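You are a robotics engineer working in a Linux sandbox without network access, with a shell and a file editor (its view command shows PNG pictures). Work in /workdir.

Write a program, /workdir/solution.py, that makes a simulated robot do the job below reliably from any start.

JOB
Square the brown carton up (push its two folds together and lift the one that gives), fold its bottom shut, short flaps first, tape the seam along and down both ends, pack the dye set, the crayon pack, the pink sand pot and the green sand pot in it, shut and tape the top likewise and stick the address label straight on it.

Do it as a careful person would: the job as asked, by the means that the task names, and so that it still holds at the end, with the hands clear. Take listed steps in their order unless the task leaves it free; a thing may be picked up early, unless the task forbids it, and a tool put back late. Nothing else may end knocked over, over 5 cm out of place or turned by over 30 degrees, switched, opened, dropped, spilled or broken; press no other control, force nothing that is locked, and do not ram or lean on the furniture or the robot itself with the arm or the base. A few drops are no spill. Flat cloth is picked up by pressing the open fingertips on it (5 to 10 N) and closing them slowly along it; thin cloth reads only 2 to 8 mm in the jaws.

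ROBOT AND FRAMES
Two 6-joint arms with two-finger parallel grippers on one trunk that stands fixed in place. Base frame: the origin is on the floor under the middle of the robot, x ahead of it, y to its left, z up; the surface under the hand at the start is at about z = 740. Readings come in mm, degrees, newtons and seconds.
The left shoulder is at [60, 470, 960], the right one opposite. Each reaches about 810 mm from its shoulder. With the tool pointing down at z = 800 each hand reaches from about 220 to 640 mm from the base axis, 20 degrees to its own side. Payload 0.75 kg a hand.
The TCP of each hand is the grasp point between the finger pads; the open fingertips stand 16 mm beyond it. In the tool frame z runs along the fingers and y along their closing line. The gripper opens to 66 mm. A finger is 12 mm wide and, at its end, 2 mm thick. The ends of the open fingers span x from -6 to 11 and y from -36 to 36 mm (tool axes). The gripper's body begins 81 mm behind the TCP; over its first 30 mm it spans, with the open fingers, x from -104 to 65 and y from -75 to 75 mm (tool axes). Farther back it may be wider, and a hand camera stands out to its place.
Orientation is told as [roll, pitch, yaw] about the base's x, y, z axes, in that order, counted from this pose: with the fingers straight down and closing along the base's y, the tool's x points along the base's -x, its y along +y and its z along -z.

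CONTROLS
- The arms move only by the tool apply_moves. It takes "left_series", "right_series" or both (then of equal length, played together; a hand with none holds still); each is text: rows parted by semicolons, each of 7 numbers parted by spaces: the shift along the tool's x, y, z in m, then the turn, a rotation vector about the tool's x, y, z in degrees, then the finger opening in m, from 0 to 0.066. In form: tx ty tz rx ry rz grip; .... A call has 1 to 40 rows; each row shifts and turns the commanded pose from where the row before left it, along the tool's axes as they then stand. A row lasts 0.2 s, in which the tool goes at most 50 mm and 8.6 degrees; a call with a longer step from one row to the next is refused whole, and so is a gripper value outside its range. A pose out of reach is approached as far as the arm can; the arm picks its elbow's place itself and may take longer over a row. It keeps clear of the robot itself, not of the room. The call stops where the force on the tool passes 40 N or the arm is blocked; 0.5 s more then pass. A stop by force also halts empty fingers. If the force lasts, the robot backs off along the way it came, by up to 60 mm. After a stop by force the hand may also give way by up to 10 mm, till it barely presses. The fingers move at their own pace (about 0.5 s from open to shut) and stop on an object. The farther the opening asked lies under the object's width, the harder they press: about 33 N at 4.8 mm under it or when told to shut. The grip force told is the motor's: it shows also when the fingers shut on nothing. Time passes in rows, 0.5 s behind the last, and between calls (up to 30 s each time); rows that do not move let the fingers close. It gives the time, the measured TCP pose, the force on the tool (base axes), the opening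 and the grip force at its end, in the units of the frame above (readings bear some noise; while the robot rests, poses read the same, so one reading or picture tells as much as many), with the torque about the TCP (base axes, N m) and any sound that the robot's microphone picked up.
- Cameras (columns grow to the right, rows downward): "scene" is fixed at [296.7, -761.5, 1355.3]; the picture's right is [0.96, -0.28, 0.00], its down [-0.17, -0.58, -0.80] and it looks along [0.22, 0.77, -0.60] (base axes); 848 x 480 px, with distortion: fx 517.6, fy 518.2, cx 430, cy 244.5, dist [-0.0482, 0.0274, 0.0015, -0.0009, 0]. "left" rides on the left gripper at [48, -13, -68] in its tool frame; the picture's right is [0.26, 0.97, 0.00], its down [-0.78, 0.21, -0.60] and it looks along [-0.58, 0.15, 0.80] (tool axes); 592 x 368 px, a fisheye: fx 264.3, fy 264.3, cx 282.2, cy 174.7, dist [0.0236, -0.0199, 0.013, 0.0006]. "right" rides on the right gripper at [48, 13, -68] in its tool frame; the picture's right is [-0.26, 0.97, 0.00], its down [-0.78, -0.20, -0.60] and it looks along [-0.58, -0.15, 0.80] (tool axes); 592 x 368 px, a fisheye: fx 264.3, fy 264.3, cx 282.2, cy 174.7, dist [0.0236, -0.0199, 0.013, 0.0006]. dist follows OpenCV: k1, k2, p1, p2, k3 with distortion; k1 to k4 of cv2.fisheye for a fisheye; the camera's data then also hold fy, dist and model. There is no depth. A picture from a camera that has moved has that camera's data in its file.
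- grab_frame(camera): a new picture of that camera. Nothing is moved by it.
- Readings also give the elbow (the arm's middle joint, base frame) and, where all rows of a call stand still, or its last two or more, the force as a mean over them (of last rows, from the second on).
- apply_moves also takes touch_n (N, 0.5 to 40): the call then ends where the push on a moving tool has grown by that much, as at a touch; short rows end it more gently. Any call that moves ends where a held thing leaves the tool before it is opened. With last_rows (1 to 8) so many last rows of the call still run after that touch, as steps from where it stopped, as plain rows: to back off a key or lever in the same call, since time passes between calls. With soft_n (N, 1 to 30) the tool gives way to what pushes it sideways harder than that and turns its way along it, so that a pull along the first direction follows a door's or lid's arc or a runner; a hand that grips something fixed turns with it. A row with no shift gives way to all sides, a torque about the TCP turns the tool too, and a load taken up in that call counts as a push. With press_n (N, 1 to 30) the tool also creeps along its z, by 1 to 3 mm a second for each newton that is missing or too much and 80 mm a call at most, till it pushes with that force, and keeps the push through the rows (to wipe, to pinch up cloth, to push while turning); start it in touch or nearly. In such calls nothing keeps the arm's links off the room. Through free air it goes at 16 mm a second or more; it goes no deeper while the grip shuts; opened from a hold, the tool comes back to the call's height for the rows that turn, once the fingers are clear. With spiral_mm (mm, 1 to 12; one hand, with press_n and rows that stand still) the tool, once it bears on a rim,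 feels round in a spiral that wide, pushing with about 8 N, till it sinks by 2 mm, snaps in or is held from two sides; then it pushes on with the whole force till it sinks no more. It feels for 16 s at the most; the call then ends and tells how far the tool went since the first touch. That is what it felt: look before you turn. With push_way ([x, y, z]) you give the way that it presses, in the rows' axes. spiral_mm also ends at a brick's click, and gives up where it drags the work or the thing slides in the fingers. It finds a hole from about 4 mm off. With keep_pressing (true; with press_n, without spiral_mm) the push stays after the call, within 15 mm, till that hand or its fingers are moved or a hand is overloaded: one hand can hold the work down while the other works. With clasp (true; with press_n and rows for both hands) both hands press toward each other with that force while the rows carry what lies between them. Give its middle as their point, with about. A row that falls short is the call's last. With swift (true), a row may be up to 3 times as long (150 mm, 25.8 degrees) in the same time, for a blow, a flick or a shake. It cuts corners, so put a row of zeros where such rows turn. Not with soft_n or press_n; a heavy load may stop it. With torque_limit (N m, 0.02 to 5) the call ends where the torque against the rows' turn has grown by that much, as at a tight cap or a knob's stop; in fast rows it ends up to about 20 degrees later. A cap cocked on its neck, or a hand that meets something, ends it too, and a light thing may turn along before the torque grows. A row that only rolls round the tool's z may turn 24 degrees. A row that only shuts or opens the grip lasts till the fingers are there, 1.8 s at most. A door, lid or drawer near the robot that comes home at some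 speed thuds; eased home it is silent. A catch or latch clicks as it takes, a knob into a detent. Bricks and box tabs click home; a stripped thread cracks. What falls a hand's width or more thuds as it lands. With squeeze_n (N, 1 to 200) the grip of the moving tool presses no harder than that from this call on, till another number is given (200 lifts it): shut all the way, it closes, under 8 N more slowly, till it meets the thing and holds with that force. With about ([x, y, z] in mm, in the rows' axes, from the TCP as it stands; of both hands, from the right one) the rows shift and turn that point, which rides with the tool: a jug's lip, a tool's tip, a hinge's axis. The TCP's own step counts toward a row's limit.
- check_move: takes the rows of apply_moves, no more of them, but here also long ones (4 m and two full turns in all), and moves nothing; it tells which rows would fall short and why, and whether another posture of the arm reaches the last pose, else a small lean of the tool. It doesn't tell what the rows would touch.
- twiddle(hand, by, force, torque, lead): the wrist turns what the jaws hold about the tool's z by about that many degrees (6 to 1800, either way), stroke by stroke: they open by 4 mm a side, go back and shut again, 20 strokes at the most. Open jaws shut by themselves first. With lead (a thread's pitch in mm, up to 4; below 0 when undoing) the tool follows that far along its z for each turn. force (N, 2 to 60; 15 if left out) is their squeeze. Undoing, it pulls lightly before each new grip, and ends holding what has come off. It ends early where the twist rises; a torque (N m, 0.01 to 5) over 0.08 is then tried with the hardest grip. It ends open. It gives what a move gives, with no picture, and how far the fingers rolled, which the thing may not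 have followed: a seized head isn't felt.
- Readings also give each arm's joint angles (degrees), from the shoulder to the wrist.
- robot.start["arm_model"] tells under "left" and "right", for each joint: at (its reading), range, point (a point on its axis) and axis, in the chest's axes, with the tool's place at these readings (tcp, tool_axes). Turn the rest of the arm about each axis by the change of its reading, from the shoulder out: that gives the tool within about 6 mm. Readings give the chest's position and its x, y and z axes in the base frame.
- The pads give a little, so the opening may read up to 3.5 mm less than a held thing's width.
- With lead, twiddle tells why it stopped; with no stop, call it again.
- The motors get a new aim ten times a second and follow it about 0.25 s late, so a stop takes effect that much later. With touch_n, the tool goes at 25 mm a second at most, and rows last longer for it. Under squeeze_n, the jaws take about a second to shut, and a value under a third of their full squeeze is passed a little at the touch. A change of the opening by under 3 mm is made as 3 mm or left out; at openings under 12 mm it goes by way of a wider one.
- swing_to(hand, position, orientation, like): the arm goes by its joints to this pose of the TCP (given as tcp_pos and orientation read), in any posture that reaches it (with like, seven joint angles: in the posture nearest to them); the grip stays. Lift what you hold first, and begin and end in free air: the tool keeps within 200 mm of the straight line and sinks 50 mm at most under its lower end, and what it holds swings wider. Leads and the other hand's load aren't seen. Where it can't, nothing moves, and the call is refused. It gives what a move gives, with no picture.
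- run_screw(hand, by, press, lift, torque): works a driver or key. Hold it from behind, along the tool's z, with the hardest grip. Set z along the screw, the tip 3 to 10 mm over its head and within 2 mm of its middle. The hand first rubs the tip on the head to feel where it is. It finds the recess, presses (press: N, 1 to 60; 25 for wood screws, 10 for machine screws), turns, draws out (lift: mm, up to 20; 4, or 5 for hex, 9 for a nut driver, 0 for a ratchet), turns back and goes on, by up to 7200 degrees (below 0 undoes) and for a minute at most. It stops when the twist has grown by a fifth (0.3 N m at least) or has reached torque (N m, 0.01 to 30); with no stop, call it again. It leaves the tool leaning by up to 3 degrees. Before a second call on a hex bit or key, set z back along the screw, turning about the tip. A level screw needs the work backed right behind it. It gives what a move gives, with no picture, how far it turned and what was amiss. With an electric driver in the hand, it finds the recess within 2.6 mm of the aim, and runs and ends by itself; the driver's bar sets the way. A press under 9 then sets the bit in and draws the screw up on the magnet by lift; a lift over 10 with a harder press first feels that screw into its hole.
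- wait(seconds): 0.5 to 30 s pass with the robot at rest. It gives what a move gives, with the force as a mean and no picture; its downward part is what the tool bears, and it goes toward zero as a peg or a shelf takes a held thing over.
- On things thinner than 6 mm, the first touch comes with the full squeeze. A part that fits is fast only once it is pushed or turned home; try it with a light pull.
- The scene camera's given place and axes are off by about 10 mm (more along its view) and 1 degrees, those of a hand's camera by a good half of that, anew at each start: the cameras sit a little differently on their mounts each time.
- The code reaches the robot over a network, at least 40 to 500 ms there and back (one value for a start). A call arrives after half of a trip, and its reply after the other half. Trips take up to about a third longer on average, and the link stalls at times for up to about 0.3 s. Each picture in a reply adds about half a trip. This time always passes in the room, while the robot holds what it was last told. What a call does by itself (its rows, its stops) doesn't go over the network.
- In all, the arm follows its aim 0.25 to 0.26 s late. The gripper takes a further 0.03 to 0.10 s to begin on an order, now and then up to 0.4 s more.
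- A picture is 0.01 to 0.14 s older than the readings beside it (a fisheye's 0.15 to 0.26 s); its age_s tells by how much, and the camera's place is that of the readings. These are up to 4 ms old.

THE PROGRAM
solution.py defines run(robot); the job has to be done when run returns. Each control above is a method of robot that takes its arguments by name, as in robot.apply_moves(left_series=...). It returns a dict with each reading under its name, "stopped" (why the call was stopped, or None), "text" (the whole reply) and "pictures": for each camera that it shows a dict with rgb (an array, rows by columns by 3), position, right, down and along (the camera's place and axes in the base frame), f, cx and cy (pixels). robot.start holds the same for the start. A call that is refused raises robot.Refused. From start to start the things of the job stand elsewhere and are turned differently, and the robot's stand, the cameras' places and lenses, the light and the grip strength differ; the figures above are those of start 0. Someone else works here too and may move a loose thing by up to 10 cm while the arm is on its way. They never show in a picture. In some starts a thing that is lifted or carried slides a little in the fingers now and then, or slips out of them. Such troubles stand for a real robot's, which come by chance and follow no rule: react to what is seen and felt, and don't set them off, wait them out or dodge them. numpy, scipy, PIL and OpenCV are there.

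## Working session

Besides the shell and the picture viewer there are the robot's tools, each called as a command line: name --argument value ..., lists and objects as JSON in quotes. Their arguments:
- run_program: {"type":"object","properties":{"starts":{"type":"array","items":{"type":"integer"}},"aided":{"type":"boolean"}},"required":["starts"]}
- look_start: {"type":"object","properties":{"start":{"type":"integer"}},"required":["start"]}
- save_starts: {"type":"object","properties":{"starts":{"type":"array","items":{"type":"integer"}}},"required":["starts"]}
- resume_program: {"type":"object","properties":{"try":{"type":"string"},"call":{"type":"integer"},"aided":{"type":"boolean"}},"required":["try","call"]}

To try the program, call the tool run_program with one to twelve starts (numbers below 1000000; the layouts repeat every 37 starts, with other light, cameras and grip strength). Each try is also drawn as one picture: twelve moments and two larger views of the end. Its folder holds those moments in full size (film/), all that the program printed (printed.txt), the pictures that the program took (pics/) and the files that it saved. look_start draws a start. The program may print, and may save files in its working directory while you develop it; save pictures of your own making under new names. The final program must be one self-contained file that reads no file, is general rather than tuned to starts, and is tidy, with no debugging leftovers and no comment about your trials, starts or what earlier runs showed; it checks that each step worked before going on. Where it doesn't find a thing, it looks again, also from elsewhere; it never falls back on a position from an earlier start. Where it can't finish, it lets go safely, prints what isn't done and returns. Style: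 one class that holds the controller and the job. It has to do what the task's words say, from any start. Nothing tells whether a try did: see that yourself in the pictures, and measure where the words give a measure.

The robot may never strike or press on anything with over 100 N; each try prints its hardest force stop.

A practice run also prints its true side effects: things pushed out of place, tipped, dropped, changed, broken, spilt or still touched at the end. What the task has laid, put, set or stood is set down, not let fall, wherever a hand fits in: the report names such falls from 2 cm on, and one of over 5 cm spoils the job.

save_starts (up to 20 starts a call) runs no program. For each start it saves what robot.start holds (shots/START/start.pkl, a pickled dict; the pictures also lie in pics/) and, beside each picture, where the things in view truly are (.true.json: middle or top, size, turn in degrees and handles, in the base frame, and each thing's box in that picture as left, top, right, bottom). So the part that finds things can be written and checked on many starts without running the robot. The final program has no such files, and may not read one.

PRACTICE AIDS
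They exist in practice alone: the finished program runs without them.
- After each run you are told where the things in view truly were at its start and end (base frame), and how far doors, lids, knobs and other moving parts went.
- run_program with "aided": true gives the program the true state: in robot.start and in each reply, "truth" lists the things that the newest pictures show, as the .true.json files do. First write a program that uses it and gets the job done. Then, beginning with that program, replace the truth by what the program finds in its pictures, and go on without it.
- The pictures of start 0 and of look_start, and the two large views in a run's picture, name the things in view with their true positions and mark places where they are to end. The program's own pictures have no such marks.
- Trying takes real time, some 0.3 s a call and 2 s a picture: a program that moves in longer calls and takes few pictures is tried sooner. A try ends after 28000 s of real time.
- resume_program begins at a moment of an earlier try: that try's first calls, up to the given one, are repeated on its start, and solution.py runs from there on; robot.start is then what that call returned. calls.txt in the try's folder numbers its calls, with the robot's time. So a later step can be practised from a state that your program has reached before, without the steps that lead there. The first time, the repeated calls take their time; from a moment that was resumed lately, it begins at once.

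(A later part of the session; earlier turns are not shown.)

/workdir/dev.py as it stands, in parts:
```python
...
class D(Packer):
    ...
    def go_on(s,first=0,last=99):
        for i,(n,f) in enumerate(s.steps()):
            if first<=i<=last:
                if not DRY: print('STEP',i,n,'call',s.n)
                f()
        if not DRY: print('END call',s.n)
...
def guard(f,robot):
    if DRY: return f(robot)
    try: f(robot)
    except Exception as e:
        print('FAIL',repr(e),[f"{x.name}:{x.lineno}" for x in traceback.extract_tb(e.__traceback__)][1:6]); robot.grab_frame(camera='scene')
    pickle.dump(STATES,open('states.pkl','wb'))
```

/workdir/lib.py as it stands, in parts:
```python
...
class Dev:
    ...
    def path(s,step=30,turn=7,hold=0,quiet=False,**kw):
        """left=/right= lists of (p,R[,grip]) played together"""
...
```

```bash
cd /workdir && cat src/i_pack.py src/j_job.py
```

```text
    # ------------------------------------------------------------------ the goods

    def turn_over(self, middle):
        """Clasps the carton by its end walls, rolls it over in the air and sets it on its taped bottom at middle."""
        start, end = 850, RIM["bottom"] + TABLE - 850

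        def both(off, z, tilt, roll, push=0):
            ways = self.a, -self.a
            return [goal(self.middle - (LONG + off) * w + z * Z,
                         turn(tilt * np.cross(Z, w)) @ turn(roll * self.a) @ frame(w, Z), 66, push * w) for w in ways]

        self.fly(*both(45, 900, 35, 0), over=960)
        self.move(*map(list, zip(both(15, start, 24, 0))), step=15)
        self.settle(*HANDS, tolerance=2.5)
        self.move(*map(list, zip(both(2, start, 24, 0, 2), both(2, start, 24, 0, 9))), step=5)
        self.move(*map(list, zip(both(2, start + 30, 16, 0, 9), both(2, 925, 0, 0, 9))), step=10, spin=3)
        self.check(max(map(self.lack, HANDS)) < 20, "the carton isn't between the hands")
        self.move(*map(list, zip(*[both(2, 925, 0, roll, 9) for roll in range(30, 181, 30)])), spin=5)
        self.set_carton(middle, self.yaw)
        self.move(*map(list, zip(both(2, 925, 0, 180, 9), both(2, end + 50, 10, 180, 9), both(2, end + 12, 22, 180, 9))), step=12, spin=3)
        self.move(*map(list, zip(both(2, end - 1, 24, 180, 9), both(2, end - 1, 24, 180, 3), both(25, end + 3, 24, 180))), step=5)
        self.move(*both(60, 930, 40, 180))

    def others(self, name):
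        return [thing for key, thing in self.things.items() if key != name]

    def grip_on(self, name, thing, grip, lift=0):
        """A waypoint with the open fingers round a thing's upper sides.

        The grip tells which way the hand leans from the thing's own, by how much, how far ahead of its middle, and how much aside.
        """
        angle, tilt, shift, roll = grip
        way, height = heading(thing["yaw"] + angle), thing["dims"][2] - (19 if "pot" in name else 15)
        return goal(thing["p"] + shift * way + (height + lift) * Z, turn(roll * way) @ lean(way, tilt), 66)

    def ease(self, hand, name, *poses):
        """How well a hand gets to some poses, by its room from all but one thing and by its joints' reserve; below 0 if it doesn't."""
        if not all(self.reaches(hand, g["p"], g["R"], 1) for g in poses):
            return -99
        joints = [self.solve(hand, g["p"], g["R"], bend=1) for g in poses]
        room = min(gap(g["p"] + np.vstack([fingers(g["grip"]), BODY]) @ g["R"].T, self.others(name)) for g in poses)
        reserve = min(min(q[2] - BENT, spare(q) - 3, q[4] - 14, 25) for q in joints)
        return min(room - 4, 12) + reserve / 5 - 50 * (room < 4) - 14 * (reserve < 0)

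    def best_grip(self, name, thing, *choices):
        """The ease, the hand and the grip of the best way to take a thing, among the given tilts, shifts and rolls."""
        return max((self.ease(hand, name, self.grip_on(name, thing, grip), self.grip_on(name, thing, grip, 65))
                    - (abs(grip[1] - 20) + abs(grip[2]) + 8 * abs(grip[3])) / 20 - 5 * (hand == "right"), hand, grip)
                   for hand, grip in product(HANDS, product(range(0, 360, 20 if "pot" in name else 180), *choices)))

    def packing_grip(self, name, thing):
        return self.best_grip(name, thing, STOWED[name][4:5], STOWED[name][5:], (0,))

    def parking_grip(self, name):
        return self.best_grip(name, self.things[name], (8, 18, 28, 40), *[(0,)] * 2 if "pot" in name else ((-20, 0, 20), (-14, 0, 14)))

    def take(self, name, hand, grip):
        """Takes a thing up and tells whether it is in the fingers."""
        yaw = self.things[name]["yaw"]

        def pose(thing, lift=65):
            return self.grip_on(name, {**thing, "yaw": yaw + ("pot" not in name) * wrap(thing["yaw"] - yaw, 180)}, grip, lift)

        thing = self.hover(hand, name, pose, 950)
        self.go(hand, pose(thing, 0), step=12)
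        self.go(hand, goal(grip=thing["dims"][1] - 7), hold=2)
        self.go(hand, goal(pose(thing, 60)["p"]), step=12)
        return self.holds(hand, name)

    def holds(self, hand, name):
        return self.opening(hand) > GOODS[name][1] - 5.5

    def set_down(self, hand, name, pose, over):
        """Carries a thing to a waypoint and lets go of it there. Tells whether it was still in the fingers."""
        above = goal(vec(*pose["p"][:2], over), pose["R"])
        self.fly(**{hand: above}, over=over, step=25)
        self.settle(hand)
        held = self.holds(hand, name)
        if held:
            self.go(hand, goal(pose["p"] + 30 * Z), step=20)
            self.go(hand, goal(pose["p"]), step=8, hold=1)
        self.go(hand, goal(grip=62), hold=1)
        self.go(hand, above, step=20)
        return held

    def park(self, name, zones):
        """Moves a thing to a free place outside the zones, from which it can be packed. The right hand only passes it on to the left."""
        ease, hand, grip = self.parking_grip(name)
        self.check(ease > -20, f"no hand gets at the {name}")
        shoulder, zones, found = MIRROR["left"] * SHOULDER, zones if hand == "left" else [], []
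        for x, y, swing in product(np.arange(max(self.edges[0] + 55, 255), 600, 20), np.arange(-20, self.edges[1] - 35, 20), (0, -50, 50)):
            place = block(vec(x, y, TABLE), bearing(vec(x, y, 0) - MIRROR[hand] * SHOULDER) + swing - grip[0], GOODS[name])
            points = corners(place, 3)
            room = min(gap(points, self.others(name)) - 18, gap(points, zones) - 8, self.edges[1] - 8 - points[:, 1].max())
            far = size((place["p"] - shoulder)[:2]) - (330 if "pot" in name else 440)
            found.append((min(room, 18) - abs(far) / 20 - abs(swing) / 20 - 99 * (room < 0), len(found), place))
        for score, _, place in sorted(found)[::-1]:
            self.check(score > -90, f"there is no room for the {name}")
            pose = self.grip_on(name, place, grip)
            if self.ease(hand, name, pose, self.grip_on(name, place, grip, 130)) > 8 and self.packing_grip(name, place)[0] > 8:
                break
        if self.take(name, hand, grip) and self.set_down(hand, name, pose, 890):
            self.things[name] = place

    def stowed(self, name):
        """The waypoint at which a thing is let go in the carton, clear of the short flaps' sweep."""
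        u, v, base, way, tilt, shift = STOWED[name]
        place = block(self.spot(u, v, TABLE + base), self.yaw, GOODS[name])
        return {**self.grip_on(name, place, (90 * way, tilt, shift, 0)), "R": turn(-u / 4 * self.f) @ lean(way * self.f, tilt)}

    def pack(self, name):
        """Puts a thing in its place in the carton. Tells whether it got there."""
        _, hand, grip = self.packing_grip(name, self.things[name])
        return self.take(name, hand, grip) and self.set_down(hand, name, self.stowed(name), 943)

    def shove(self, distance):
        """Pushes the packed carton along its seam with the left hand's open fingers."""
        p = self.spot(-LONG - 5, 0, 800)
        self.fly(goal(p - 25 * self.a + 125 * Z, lean(self.a, 28), 66), over=930)
        self.go("left", goal(p - 20 * self.a), step=20)
        self.go("left", goal(p), goal(p + distance * self.a, push=2 * self.a), step=8)
        self.go("left", goal(p + (distance - 25) * self.a, push=O), goal(p + (distance - 30) * self.a + 130 * Z), step=20)
        self.set_carton(self.middle + distance * self.a, self.yaw)

    # ------------------------------------------------------------------ the label

    def edgewise(self, p, way, dip, side, grip):
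        """A waypoint with one finger over the other, pointing toward way and dipping."""
        return goal(p, frame(cos(dip) * way - sin(dip) * Z, side * np.cross(Z, way)), grip)

    def peel(self, label, dip, side):
        """The waypoints by which a finger scoops up the label's overhanging end till the other meets it, and peels it off."""
        way = heading(label["yaw"] + 90)
        crease = label["p"] + 75 * Z - 19 * way
        ahead, up = cos(dip) * way - sin(dip) * Z, sin(dip) * way + cos(dip) * Z
        scoop = [(crease - 38 * (cos(t * dip) * way - sin(t * dip) * Z) + 21 * ahead + 17 * (1 - t) * up, 34 * (1 - t)) for t in (0, .5, 1)]
        first, last = scoop[0][0] - 3 * Z, scoop[2][0]
        path = [(first - 25 * way + 70 * Z, 34), (first - 25 * way, 34), (first, 34), *scoop[1:],
                (last - 20 * way + 20 * Z, 0), (last - 40 * way + 110 * Z, 0)]
        return [self.edgewise(p, way, dip, side, grip) for p, grip in path]

    def take_label(self):
        """Peels the label off its feeder. Gives the hand and its camera's side."""
        for distance in (0, 50, 100, 150):
            self.things["carton"] = block(self.spot(distance, 0, TABLE), self.yaw, (2 * LONG + 20, 2 * WIDE + 10, 105))
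            ease, hand, dip, side = max((self.ease(h, "label", *self.peel(self.things["label"], dip, side)[:3]) + dip / 10, h, dip, side)
                                        for h, dip, side in product(HANDS, (55, 48, 40, 32), (1, -1)))
            if ease > 8:
                break
        if distance:
            self.shove(distance)
            self.find_carton("top", 0)
        path = self.peel(self.hover(hand, "label", lambda label: self.peel(label, dip, side)[0], 960), dip, side)
        self.go(hand, path[1], step=15)
        self.settle(hand)
        self.go(hand, path[2], step=5)
        self.go(hand, *path[3:5], step=3, hold=3)
        self.go(hand, *path[5:], step=8)
        return hand, side

    def stick_label(self):
        """Lays the label along the front top flap, far end first; the other hand holds it down and presses it on."""
        hand, side = self.take_label()
        other, way = ("right", self.a) if hand == "left" else ("left", -self.a)
        far = self.spot(0, -33, RIM["top"]) + 57 * way

        def lay(back, up, grip=0):
            return self.edgewise(far - back * way + up * Z, way, 55, side, grip)

        def press(back, tilt):
            p = far - back * way
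            self.go(other, goal(self.want(other) + 12 * Z, push=O), goal(p + 12 * Z, lean(-way, tilt)), step=12)
            self.go(other, goal(p + Z, push=-4 * Z), goal(push=-9 * Z), step=4, hold=1)

        self.fly(**{hand: lay(38, 110), other: goal(far + 90 * way + 80 * Z, lean(-way, 44), 44)}, over=RIM["top"] + 125)
        self.settle(hand)
        self.go(hand, lay(38, 80), lay(58, 52), lay(76, 30), lay(84, 15), step=6)
        self.go(other, goal(far - 10 * way + 15 * Z), step=15)
        self.settle(other)
        press(19, 44)
        press(50, 44)
        self.go(hand, lay(86, 15, 12), hold=2)
        self.go(hand, lay(102, 9, 12), lay(135, 12, 12), lay(170, 80, 12), step=5)
        for back in (70, 86, 104):
            press(back, 40)
        self.go(other, goal(self.want(other) + 60 * Z, push=O), step=15)

    # ------------------------------------------------------------------ the job

    def check(self, good, trouble):
        if not good:
            raise RuntimeError(trouble)

    def take_stock(self):
        """Calibrates the arms and finds everything on the table."""
        views = self.survey()
        self.calibrate(views)
        self.balance(views)
        self.edges = self.table_edges(views)
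        for name in LOOKS:
            if not self.locate(views, name):
                self.search("right" if name in ("tape gun", "flat carton") else "left", name)

    def fixtures(self):
        label = self.things["label"]
        self.things["feeder"] = block(label["p"] + 26 * heading(label["yaw"] + 90), label["yaw"], (120, 118, 74))
        return [self.things[name] for name in ("label", "feeder", "tape gun")]

    def choose_station(self):
        """Where the carton is worked on, and how far left of that it is packed. Gives the zones that this takes."""
        fixed, found = self.fixtures(), []
        for x, y in product(range(350, 411, 10), range(-50, 21, 10)):
            self.set_carton(vec(x, y), SEAM)
            above = [(vec(*g["p"][:2], 943) - d * self.a, g["R"], d) for g in map(self.stowed, GOODS) for d in range(0, 120, 10)]
            aside = max((d + 10 for p, R, d in above if not self.reaches("left", p, R)), default=0)
            zones = [block(self.spot(0, 0, TABLE), SEAM + k, (280, 116, 99)) for k in (0, 45, 90, 135)]
            zones += [block(self.spot(u, 0, TABLE), SEAM, dims) for u, dims in (
                (30, (400, 170, 99)), (-aside, (240, 170, 99)), (-aside - 180, (140, 60, 99)))]
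            room = min(gap(corners(b, 7), zones) for b in fixed)
            cost = abs(x - 378) / 4 + abs(y + 5) / 8 + 4 * (aside > 0) + max(self.edges[0] + 100 - x, 0) / 2 - 2 * min(room, 18)
            found.append((cost, x, y, aside, zones))
        _, x, y, self.aside, zones = min(found)
        self.station = vec(x, y, 0)
        return zones

    def squaring_ease(self, flat):
        """How well the hands can square the carton up where it lies."""
        a, (x, y, _) = heading(flat["yaw"]), flat["p"]
        near, far = flat["p"] - 195 * a, flat["p"] + 197 * a
        room = min(gap(corners(b, 7), [flat]) for b in self.things.values())
        return (min(self.ease("left", None, goal(near, lean(a, 30), 66), goal(near + 11 * Z, lean(a, 52), 66)),
                    self.ease("right", None, goal(far, lean(-a, 42), 66)), 4 * room - 8, 13)
                - max(abs(flat["yaw"] + 90) - 7, 0) - max(abs(x - 440) - 35, 0) / 4 - max(self.edges[0] + 110 - x, -190 - y, 0) / 4)

    def choose_place(self):
        """Where the carton is squared up."""
        things, flat, found = self.things, self.things["flat carton"], []
        self.things = dict(enumerate(self.fixtures()))
        for x, y, yaw in product(range(380, 481, 20), range(-240, -39, 20), (-97, -90, -83)):
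            place = block(vec(x, y, TABLE), yaw, flat["dims"])
            cost = size(place["p"] - flat["p"]) / 60 + abs(yaw + 90) / 7 + abs(x - 440) / 40 + 3
            found.append((self.squaring_ease(place) - cost, len(found), place))
        place = max(found + [(self.squaring_ease(flat), -1, flat)])[2]
        self.things = things
        return place

    def make_room(self):
        """Moves the goods out of the way of the carton and the hands, and the flat carton to where it can be squared up."""
        flat, place = self.things["flat carton"], dict(self.choose_place())
        self.gun_home = self.things["tape gun"]
        zones = self.choose_station() + [{**place, "dims": vec(680, 110, 99)}]
        zones += [block(flat["p"] + t * (place["p"] - flat["p"]), flat["yaw"] + t * (place["yaw"] - flat["yaw"]), (380, 250, 99))
                  for t in np.linspace(.25, 1, 4)]
        for _ in range(10):
            amiss = [name for name in GOODS if gap(corners(self.things[name], 4), zones) < 3
                     or self.packing_grip(name, self.things[name])[0] < 0]
            if not amiss:
                break
            self.park(max(amiss, key=lambda name: self.parking_grip(name)[0] - 6 * ("pot" in name)), zones)
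        self.check(not amiss, "there is no room to work")
        for _ in range(6):
            flat = self.things["flat carton"]
            self.set_carton(flat["p"] - 75 * heading(flat["yaw"]), flat["yaw"])
            self.find_carton("lying", 2)
            flat.update(p=self.spot(75, 0, TABLE), yaw=self.yaw)
            if size(flat["p"] - place["p"]) < 12 and abs(flat["yaw"] - place["yaw"]) < 4:
                break
            self.drag(place)
        del self.things["flat carton"]

    def erect(self):
        self.square_up()
        slant = self.find_carton("lying", 45)
        self.check(slant > 25, "the carton hasn't opened")
        self.stand_up(slant, self.station + 120 * heading(SEAM), SEAM)
        self.find_carton("standing", slant)
        self.lock_square(120)

    def fill(self):
        self.find_carton("bottom", 0)
        self.turn_over(self.station - self.aside * heading(SEAM))
        self.find_carton("open", 0)
        self.things["carton"] = block(self.spot(0, 0, TABLE), self.yaw, (2 * LONG, 2 * WIDE, 175))
        for name in STOWED:
            self.check(any(self.pack(name) for _ in range(3)), f"the {name} isn't in the carton")
            del self.things[name]
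        if self.aside:
            self.shove(self.aside)
        self.find_carton("open", 0)

    def steps(self):
        return (("finding the things", self.take_stock), ("making room", self.make_room), ("squaring the carton up", self.erect),
                ("folding the bottom", lambda: self.shut("bottom")), ("taping the bottom", lambda: self.tape("bottom")),
                ("packing", self.fill), ("folding the top", lambda: self.shut("top")), ("taping the top", lambda: self.tape("top")),
                ("the label", self.stick_label))
```

```bash
cd /workdir && cat dev.py build.sh lg pm.py; cat solution.py | head -30; ls runs | tail -5
```

```text
"""dev wrapper round job.Packer: logging, truth, states"""
import sys,os,pickle,time,traceback,subprocess
sys.path.insert(0,'/workdir')
from job import *
import job
np.set_printoptions(precision=1,suppress=True,linewidth=200)
DRY=bool(os.environ.get('DRY'))
CAL9={'left':vec(1.11,.45,-.46,-2.86,-1.78,.58,2.4,3.07,-.39,.43,-.1,-.06),'right':vec(.39,.48,-.6,-1.98,-.66,2.39,9.97,1.57,-7.78,.44,-.07,.1)}
def cloud(h,st):
    p,R,e,w=forward(h,st['q']); P=np.vstack([fingers(st['grip']),BODY])@R.T+p
    return P,np.vstack([np.linspace(p-130*R[:,2],w,4),np.linspace(w,e,10)])
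STATES={}
def load_state(state):
    if isinstance(state,tuple): return pickle.loads(pickle.load(open(f'/workdir/runs/{state[0]}/states.pkl','rb'))[state[1]])
    return pickle.load(open(f'/workdir/st/{state}.pkl','rb'))
class D(Packer):
    verbose=1
    def __init__(s,robot,state=None):
        if not DRY: sys.stdout=open('log.txt','w',buffering=1)
        s.n=0; s.T={}; s.last=''
        Packer.__init__(s,robot); s.note(robot.start)
        if state: s.__dict__.update(load_state(state)); s.__dict__.pop('verbose',0)
        if isinstance(state,tuple): s.n=state[1]
    def note(s,r):
        for t in r.get('truth',[]):
            n=t['name']
            if n=='sand pot':
                old=[k for k in s.T if k.startswith('sand pot')]; near=sorted((size(vec(*s.T[k]['centre'])-t['centre']),k) for k in old)
                n=near[0][1] if near and (near[0][0]<30 or len(old)>1) else 'sand pot %d'%len(old)
            s.T[n]=t
    def where(s):
        return next((f'{x.name}:{x.lineno}' for x in traceback.extract_stack()[::-1] if x.name not in('where','call','move','go','fly','plan','check','settle','show','raised','wrapper','look')),'')
    def plan(s,paths,*a,**k):
        S=Packer.plan(s,paths,*a,**k)
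        if DRY:
            w=set(); n=len(next(iter(S.values())))
            for i in range(n):
                C={h:cloud(h,S[h][i] if h in S else s.state[h]) for h in HANDS}; d=lambda A,B:np.linalg.norm(A[:,None]-B[None],axis=2).min()
                g=min(d(C['left'][0],C['right'][0])-8,d(C['left'][0],C['right'][1])-40,d(C['left'][1],C['right'][0])-40,d(C['left'][1],C['right'][1])-75)
                if g<15: w.add('HANDS NEAR %d'%(g//10*10))
                for h in S:
                    q=S[h][i]['q']; wr=forward(h,q)[3]
                    if q[2]<BENT-6: w.add(h+' STRETCHED')
                    if spare(q)<2: w.add(h+' LIMIT')
                    if abs(q[4])<10 and not (len(a)>2 and a[2] is not None): w.add(h+' SINGULAR')
                    if gap(C[h][0],[DECK])<15 or (wr[0]<212 and wr[2]<880): w.add(h+' DECK')
                    if C[h][0][20:,2].min()<745: w.add(h+' TABLE')
            if hasattr(s,'W'): s.W|={x+'@'+s.where().split(':')[0] for x in w}
            elif w or os.environ.get('Q'): print('  ',s.where(),n,*sorted(w),*[np.round(S[h][-1]['q']).astype(int) for h in S])
        return S
    def check(s,good,trouble):
        if not DRY: Packer.check(s,good,trouble)
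    def call(s,name,**kw):
        r=Packer.call(s,name,**kw); s.n+=1; s.note(r)
        if DRY: return r
        STATES[s.n]=pickle.dumps({**{k:v for k,v in s.__dict__.items() if k not in('robot','views','reply')},'reply':{k:v for k,v in s.reply.items() if k not in('pictures','truth')}})
        if name in('apply_moves','wait'):
            if s.verbose or r['stopped']:
                print(f"[{s.n}|{s.reply['time_s']:.0f}] {s.where()}",*[s.show(h) for h in HANDS if h+'_series' in kw],(r['stopped'] or '')[:130]+s.roller(),r.get('heard',''),end=''); c=s.cartons(); print('' if c==s.last else ' | '+c); s.last=c
            x={k:r[k] for k in r if not k.startswith(('left','right','chest','stopped in')) and k not in('stopped','text','time_s','truth','pictures','stops so far','heard')}
            if x and name!='wait': print('     ',str(x)[:160])
        return r
    def show(s,h):
        p,R=s.pose(h); i=lambda v:','.join('%.0f'%x for x in v); return f"{h[0]} {i(p)} e {i(p-s.want(h))} g{s.opening(h):.0f} F{size(s.force(h)):.0f}"
    def cartons(s):
        o=[f"{''.join(w[0] for w in k.split()[2:])}{t['now']:.0f}" for k,t in s.T.items() if k.startswith('brown carton ') and 'now' in t and abs(t['now'])>3.5 and k[13:] not in('back wall','right wall')]
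        t=s.T.get('brown carton')
        if not t or 'brown carton back wall' not in s.T: return ''
        return '%.0f,%.0f,%.0f y%.0f t%.0f '%(*(vec(*t['centre'])+s.T['brown carton back wall']['centre'])/2,t['yaw'],t['tilt'])+' '.join(sorted(o))
    def save(s,name):
        if DRY: return
        pickle.dump({k:v for k,v in s.__dict__.items() if k not in('robot','views')},open(f'/workdir/st/{name}.pkl','wb')); print('SAVED',name,'call',s.n,os.getcwd())
    def pic(s,cam): return s.call('grab_frame',camera=cam)['pictures'][cam]
    def take_stock(s):
        if DRY: s.things,s.edges=pickle.load(open(f'/workdir/lay/{s.robot.arg}.pkl','rb')); return
        s.verbose=0; Packer.take_stock(s); s.verbose=1; pickle.dump((s.things,s.edges),open('lay.pkl','wb')); print('EDGES',s.edges,'ERR',s.error)
    def choose_station(s):
        z=Packer.choose_station(s); s.zones=z; print('STATION',s.station,s.aside); return z
    def choose_place(s):
        p=Packer.choose_place(s); f=s.things['flat carton']; s.place=dict(p); print('PLACE',vec(*f['p'][:2],f['yaw']),'->',vec(*p['p'][:2],p['yaw'])); return p
    def park(s,n,z):
        a=s.things[n]['p']; s.zones=z; Packer.park(s,n,z); print('PARKED',n,a[:2],s.things[n]['p'][:2])
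    def go_on(s,first=0,last=99):
        for i,(n,f) in enumerate(s.steps()):
            if first<=i<=last:
                if not DRY: print('STEP',i,n,'call',s.n)
                f()
        if not DRY: print('END call',s.n)
    def tfind(s,name):
        if name=='flat carton':
            t=s.T['brown carton']; return block(vec(*t['centre'][:2],TABLE)+75*heading(t['yaw']),t['yaw'],SIZES[name])
        t=s.T[{'tape gun':'red tape gun','pink sand pot':'sand pot 0','green sand pot':'sand pot 1','label':'address label'}.get(name,name)]
        b=block(vec(*t['centre'][:2],TABLE),t['yaw'],SIZES[name])
        return b
    def find_carton(s,form,angle):
        if DRY:
            s.fit=lambda v,c,sh,g,st:(g,1); s.look=lambda h:None
            return Packer.find_carton(s,form,angle)
        g=(*s.middle[:2],s.yaw); a=Packer.find_carton(s,form,angle); t=s.T['brown carton']; b=vec(*s.T['brown carton back wall']['centre']); yaw=s.yaw+wrap(t['yaw']-s.yaw,180)
        c=vec(*t['centre']) if form=='lying' else b-76.75*heading(yaw+90) if form=='standing' else (b+t['centre'])/2
        print('   CARTON',form,'guess',vec(*g),'seen',vec(*s.middle[:2],s.yaw,a),'err',vec(*(s.middle-c)[:2],s.yaw-yaw),'share %.2f'%s.share,s.cartons()); return a
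    def fit(s,*a):
        r=Packer.fit(s,*a); s.share=r[1]; return r
    def locate(s,views,name,*a):
        if DRY: return s.things[name]
        b=Packer.locate(s,views,name,*a)
        if b is None: print('   NOT SEEN',name,'%.2f'%s.share); return b
        try: t=min((s.tfind(n) for n in ([name] if 'pot' not in name else list(GOODS)[:2])),key=lambda t:size(t['p']-b['p'])); e=vec(*(b['p']-t['p'])[:2],0 if 'pot' in name else wrap(b['yaw']-t['yaw'],180))
        except KeyError: e=None
        print('   SEEN',name,vec(*b['p'][:2],b['yaw']),'err',e,'%.2f'%s.share); return b
    def look(s,h):
        if DRY: return None
        v=Packer.look(s,h)
        if s.verbose: pickle.dump((v,s.T,{k:x for k,x in s.__dict__.items() if k in('error','things','state','middle','yaw','lever','grey')},s.where(),s.pose('right')),open(f"{s.n:03d}_{h}.pkl",'wb'))
        return v
    def sight_gun(s):
        if not DRY: s.look('right'); s.look('left')
    def holds(s,h,n): return DRY or Packer.holds(s,h,n)
    def gun_sits(s): return DRY or Packer.gun_sits(s)
    def roller(s):
        if DRY or 'red tape gun' not in s.T or not s.lever['right'].any(): return ''
        G,R=s.gunpose(GUN_AXES); r=G+R@vec(141,-50,0); p,T=s.pose('right'); t=s.T['brown carton']; a=heading(s.yaw+wrap(t['yaw']-s.yaw,180))
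        d=r-(vec(*t['centre'])+s.T['brown carton back wall']['centre'])/2-49.75*Z
        return ' roller %.0f,%.0f,%.0f RO %.0f,%.0f,%.0f'%(d@a,d@np.cross(Z,a),d[2],*GUN_AXES.T@T.T@(r-p))
    def gunpose(s,Rtg):
        from scipy.optimize import least_squares
        t=s.T['red tape gun']; G=vec(*t['centre']); hd=vec(*t['handles'][0])-G; R0=s.pose('right')[1]@Rtg
        def f(x):
            R=turn(x)@R0; return np.r_[R@vec(-93.4,-17,0)-hd,np.degrees(np.arccos(np.clip(R[2,2],-1,1)))-t['tilt'],np.hypot(*R[:2,0])*wrap(bearing(R[:,0])-t['yaw'])]
        return G,turn(least_squares(f,np.zeros(3)+.01).x)@R0
def guard(f,robot):
    if DRY: return f(robot)
    try: f(robot)
    except Exception as e:
        print('FAIL',repr(e),[f"{x.name}:{x.lineno}" for x in traceback.extract_tb(e.__traceback__)][1:6]); robot.grab_frame(camera='scene')
    pickle.dump(STATES,open('states.pkl','wb'))
#!/bin/bash
cat /workdir/src/*.py > /workdir/job.py
#!/bin/bash
cat $(bash /workdir/last.sh)/log.txt
"""pm.py dir cols scale [x0,y0,x1,y1] [glob]: montage of saved hand pictures"""
import sys,glob,pickle,cv2,numpy as np,os
sys.path.insert(0,'/workdir')
F=[f for d in sys.argv[1].split('+') for f in sorted(glob.glob('runs/'+d+'.pkl'))]; c=int(sys.argv[2]); sc=float(sys.argv[3]); I=[]
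for f in F:
    im=pickle.load(open(f,'rb'))[0]['rgb'][...,::-1]
    if len(sys.argv)>4: x0,y0,x1,y1=map(int,sys.argv[4].split(',')); im=im[y0:y1,x0:x1]
    im=cv2.resize(im,None,fx=sc,fy=sc,interpolation=cv2.INTER_AREA); cv2.putText(im,f.split('start')[1][:-4],(3,12),0,.4,(0,255,255)); I.append(im)
I+=[I[0]*0]*(-len(I)%c); cv2.imwrite('v/a.png',np.vstack([np.hstack(I[k:k+c]) for k in range(0,len(I),c)]))
import sys; sys.path.insert(0,'/workdir')
from dev import *
def job(robot):
    s=D(robot); s.verbose=0; s.begin(); s.verbose=1
    L=s.things['label']; way=heading(wrap(L['yaw']+90,180)); end=L['p']+75*Z-57*way
    t=s.T['address label']['centre']; dip={555:30,535:45,611:55}.get(int(t[0]),45)
    def lab(tag):
        if not DRY: s.pic(hand); print(tag,s.T['address label'])
    z=cos(dip)*way-sin(dip)*Z; nrm=sin(dip)*way+cos(dip)*Z
    opts=[(spare(q),h,k) for h in HANDS for k in (1,-1) for q in [s.solve(h,end+18*way,frame(z,k*np.cross(Z,way)),bend=1)] if q is not None and q[2]>BENT and abs(q[4])>20]
    print(dip,opts); _,hand,k=max(opts); R=frame(z,k*np.cross(Z,way)); other=HANDS[hand=='left']
    s.fly(**{other:goal(vec(250,-400,1000)*MIRROR[other],lean(X,20),66)},over=1000)
    tip=end+16*z    # lower finger's tip with the label's end on its pad
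    p=tip+17*nrm-3*Z
    s.fly(**{hand:goal(p-35*way+80*Z,R,34)},over=950)
    s.go(hand,goal(p-30*way),step=15); s.settle(hand); s.go(hand,goal(),hold=2); lab('before')
    s.go(hand,goal(p),step=5,hold=2); lab('in')
    q=end+16*way+2*Z
    s.go(hand,goal((p+q)/2,grip=16),goal(q,grip=0),step=3,hold=3); lab('shut')
    s.go(hand,goal(q-15*way+25*Z),step=6,hold=2); lab('pull')
    s.go(hand,goal(q-30*way+110*Z),step=10,hold=2); lab('up')
    C=s.things['flat carton']; a=heading(wrap(C['yaw']+90,180)-90); w=a if hand=='left' else -a; c=C['p']-(190 if hand=='left' else -60)*a+11*Z; w=unit((c-MIRROR[hand]*SHOULDER)*(1,1,0)); w=unit(w+(a if hand=='left' else -a)); c=c+40*a-30*X if hand=='left' else C['p']-90*a+50*X+11*Z
    def at(back,h,d): return goal(c-back*w+h*Z,frame(cos(d)*w-sin(d)*Z,k*np.cross(Z,w)))
    s.fly(**{hand:at(0,130,55)},over=920,hold=2); lab('over'); s.pic('scene')
    s.go(hand,at(0,75,55),step=8,hold=2); lab('75')
    s.go(hand,at(15,45,55),step=8,hold=2); lab('45')
    s.go(hand,at(38,10,50),step=8,hold=2); lab('10'); s.pic('scene')
    s.go(hand,goal(grip=12),hold=2); s.go(hand,at(65,15,50),step=6,hold=2); lab('off')
    s.go(hand,at(90,90,50),step=12,hold=2); lab('away')
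def run(robot): guard(job,robot)
077_start8
077_start9
078_start10
078_start2
078_start9
```

```bash
cd /workdir && bash build.sh && cat > solution.py <<'E'
import sys; sys.path.insert(0,'/workdir')
from dev import *
def job(robot): D(robot).go_on()
def run(robot): guard(job,robot)
E
cat last.sh
```

```text
ls -d /workdir/runs/* | sort -V | tail -${1:-1} | head -1
```

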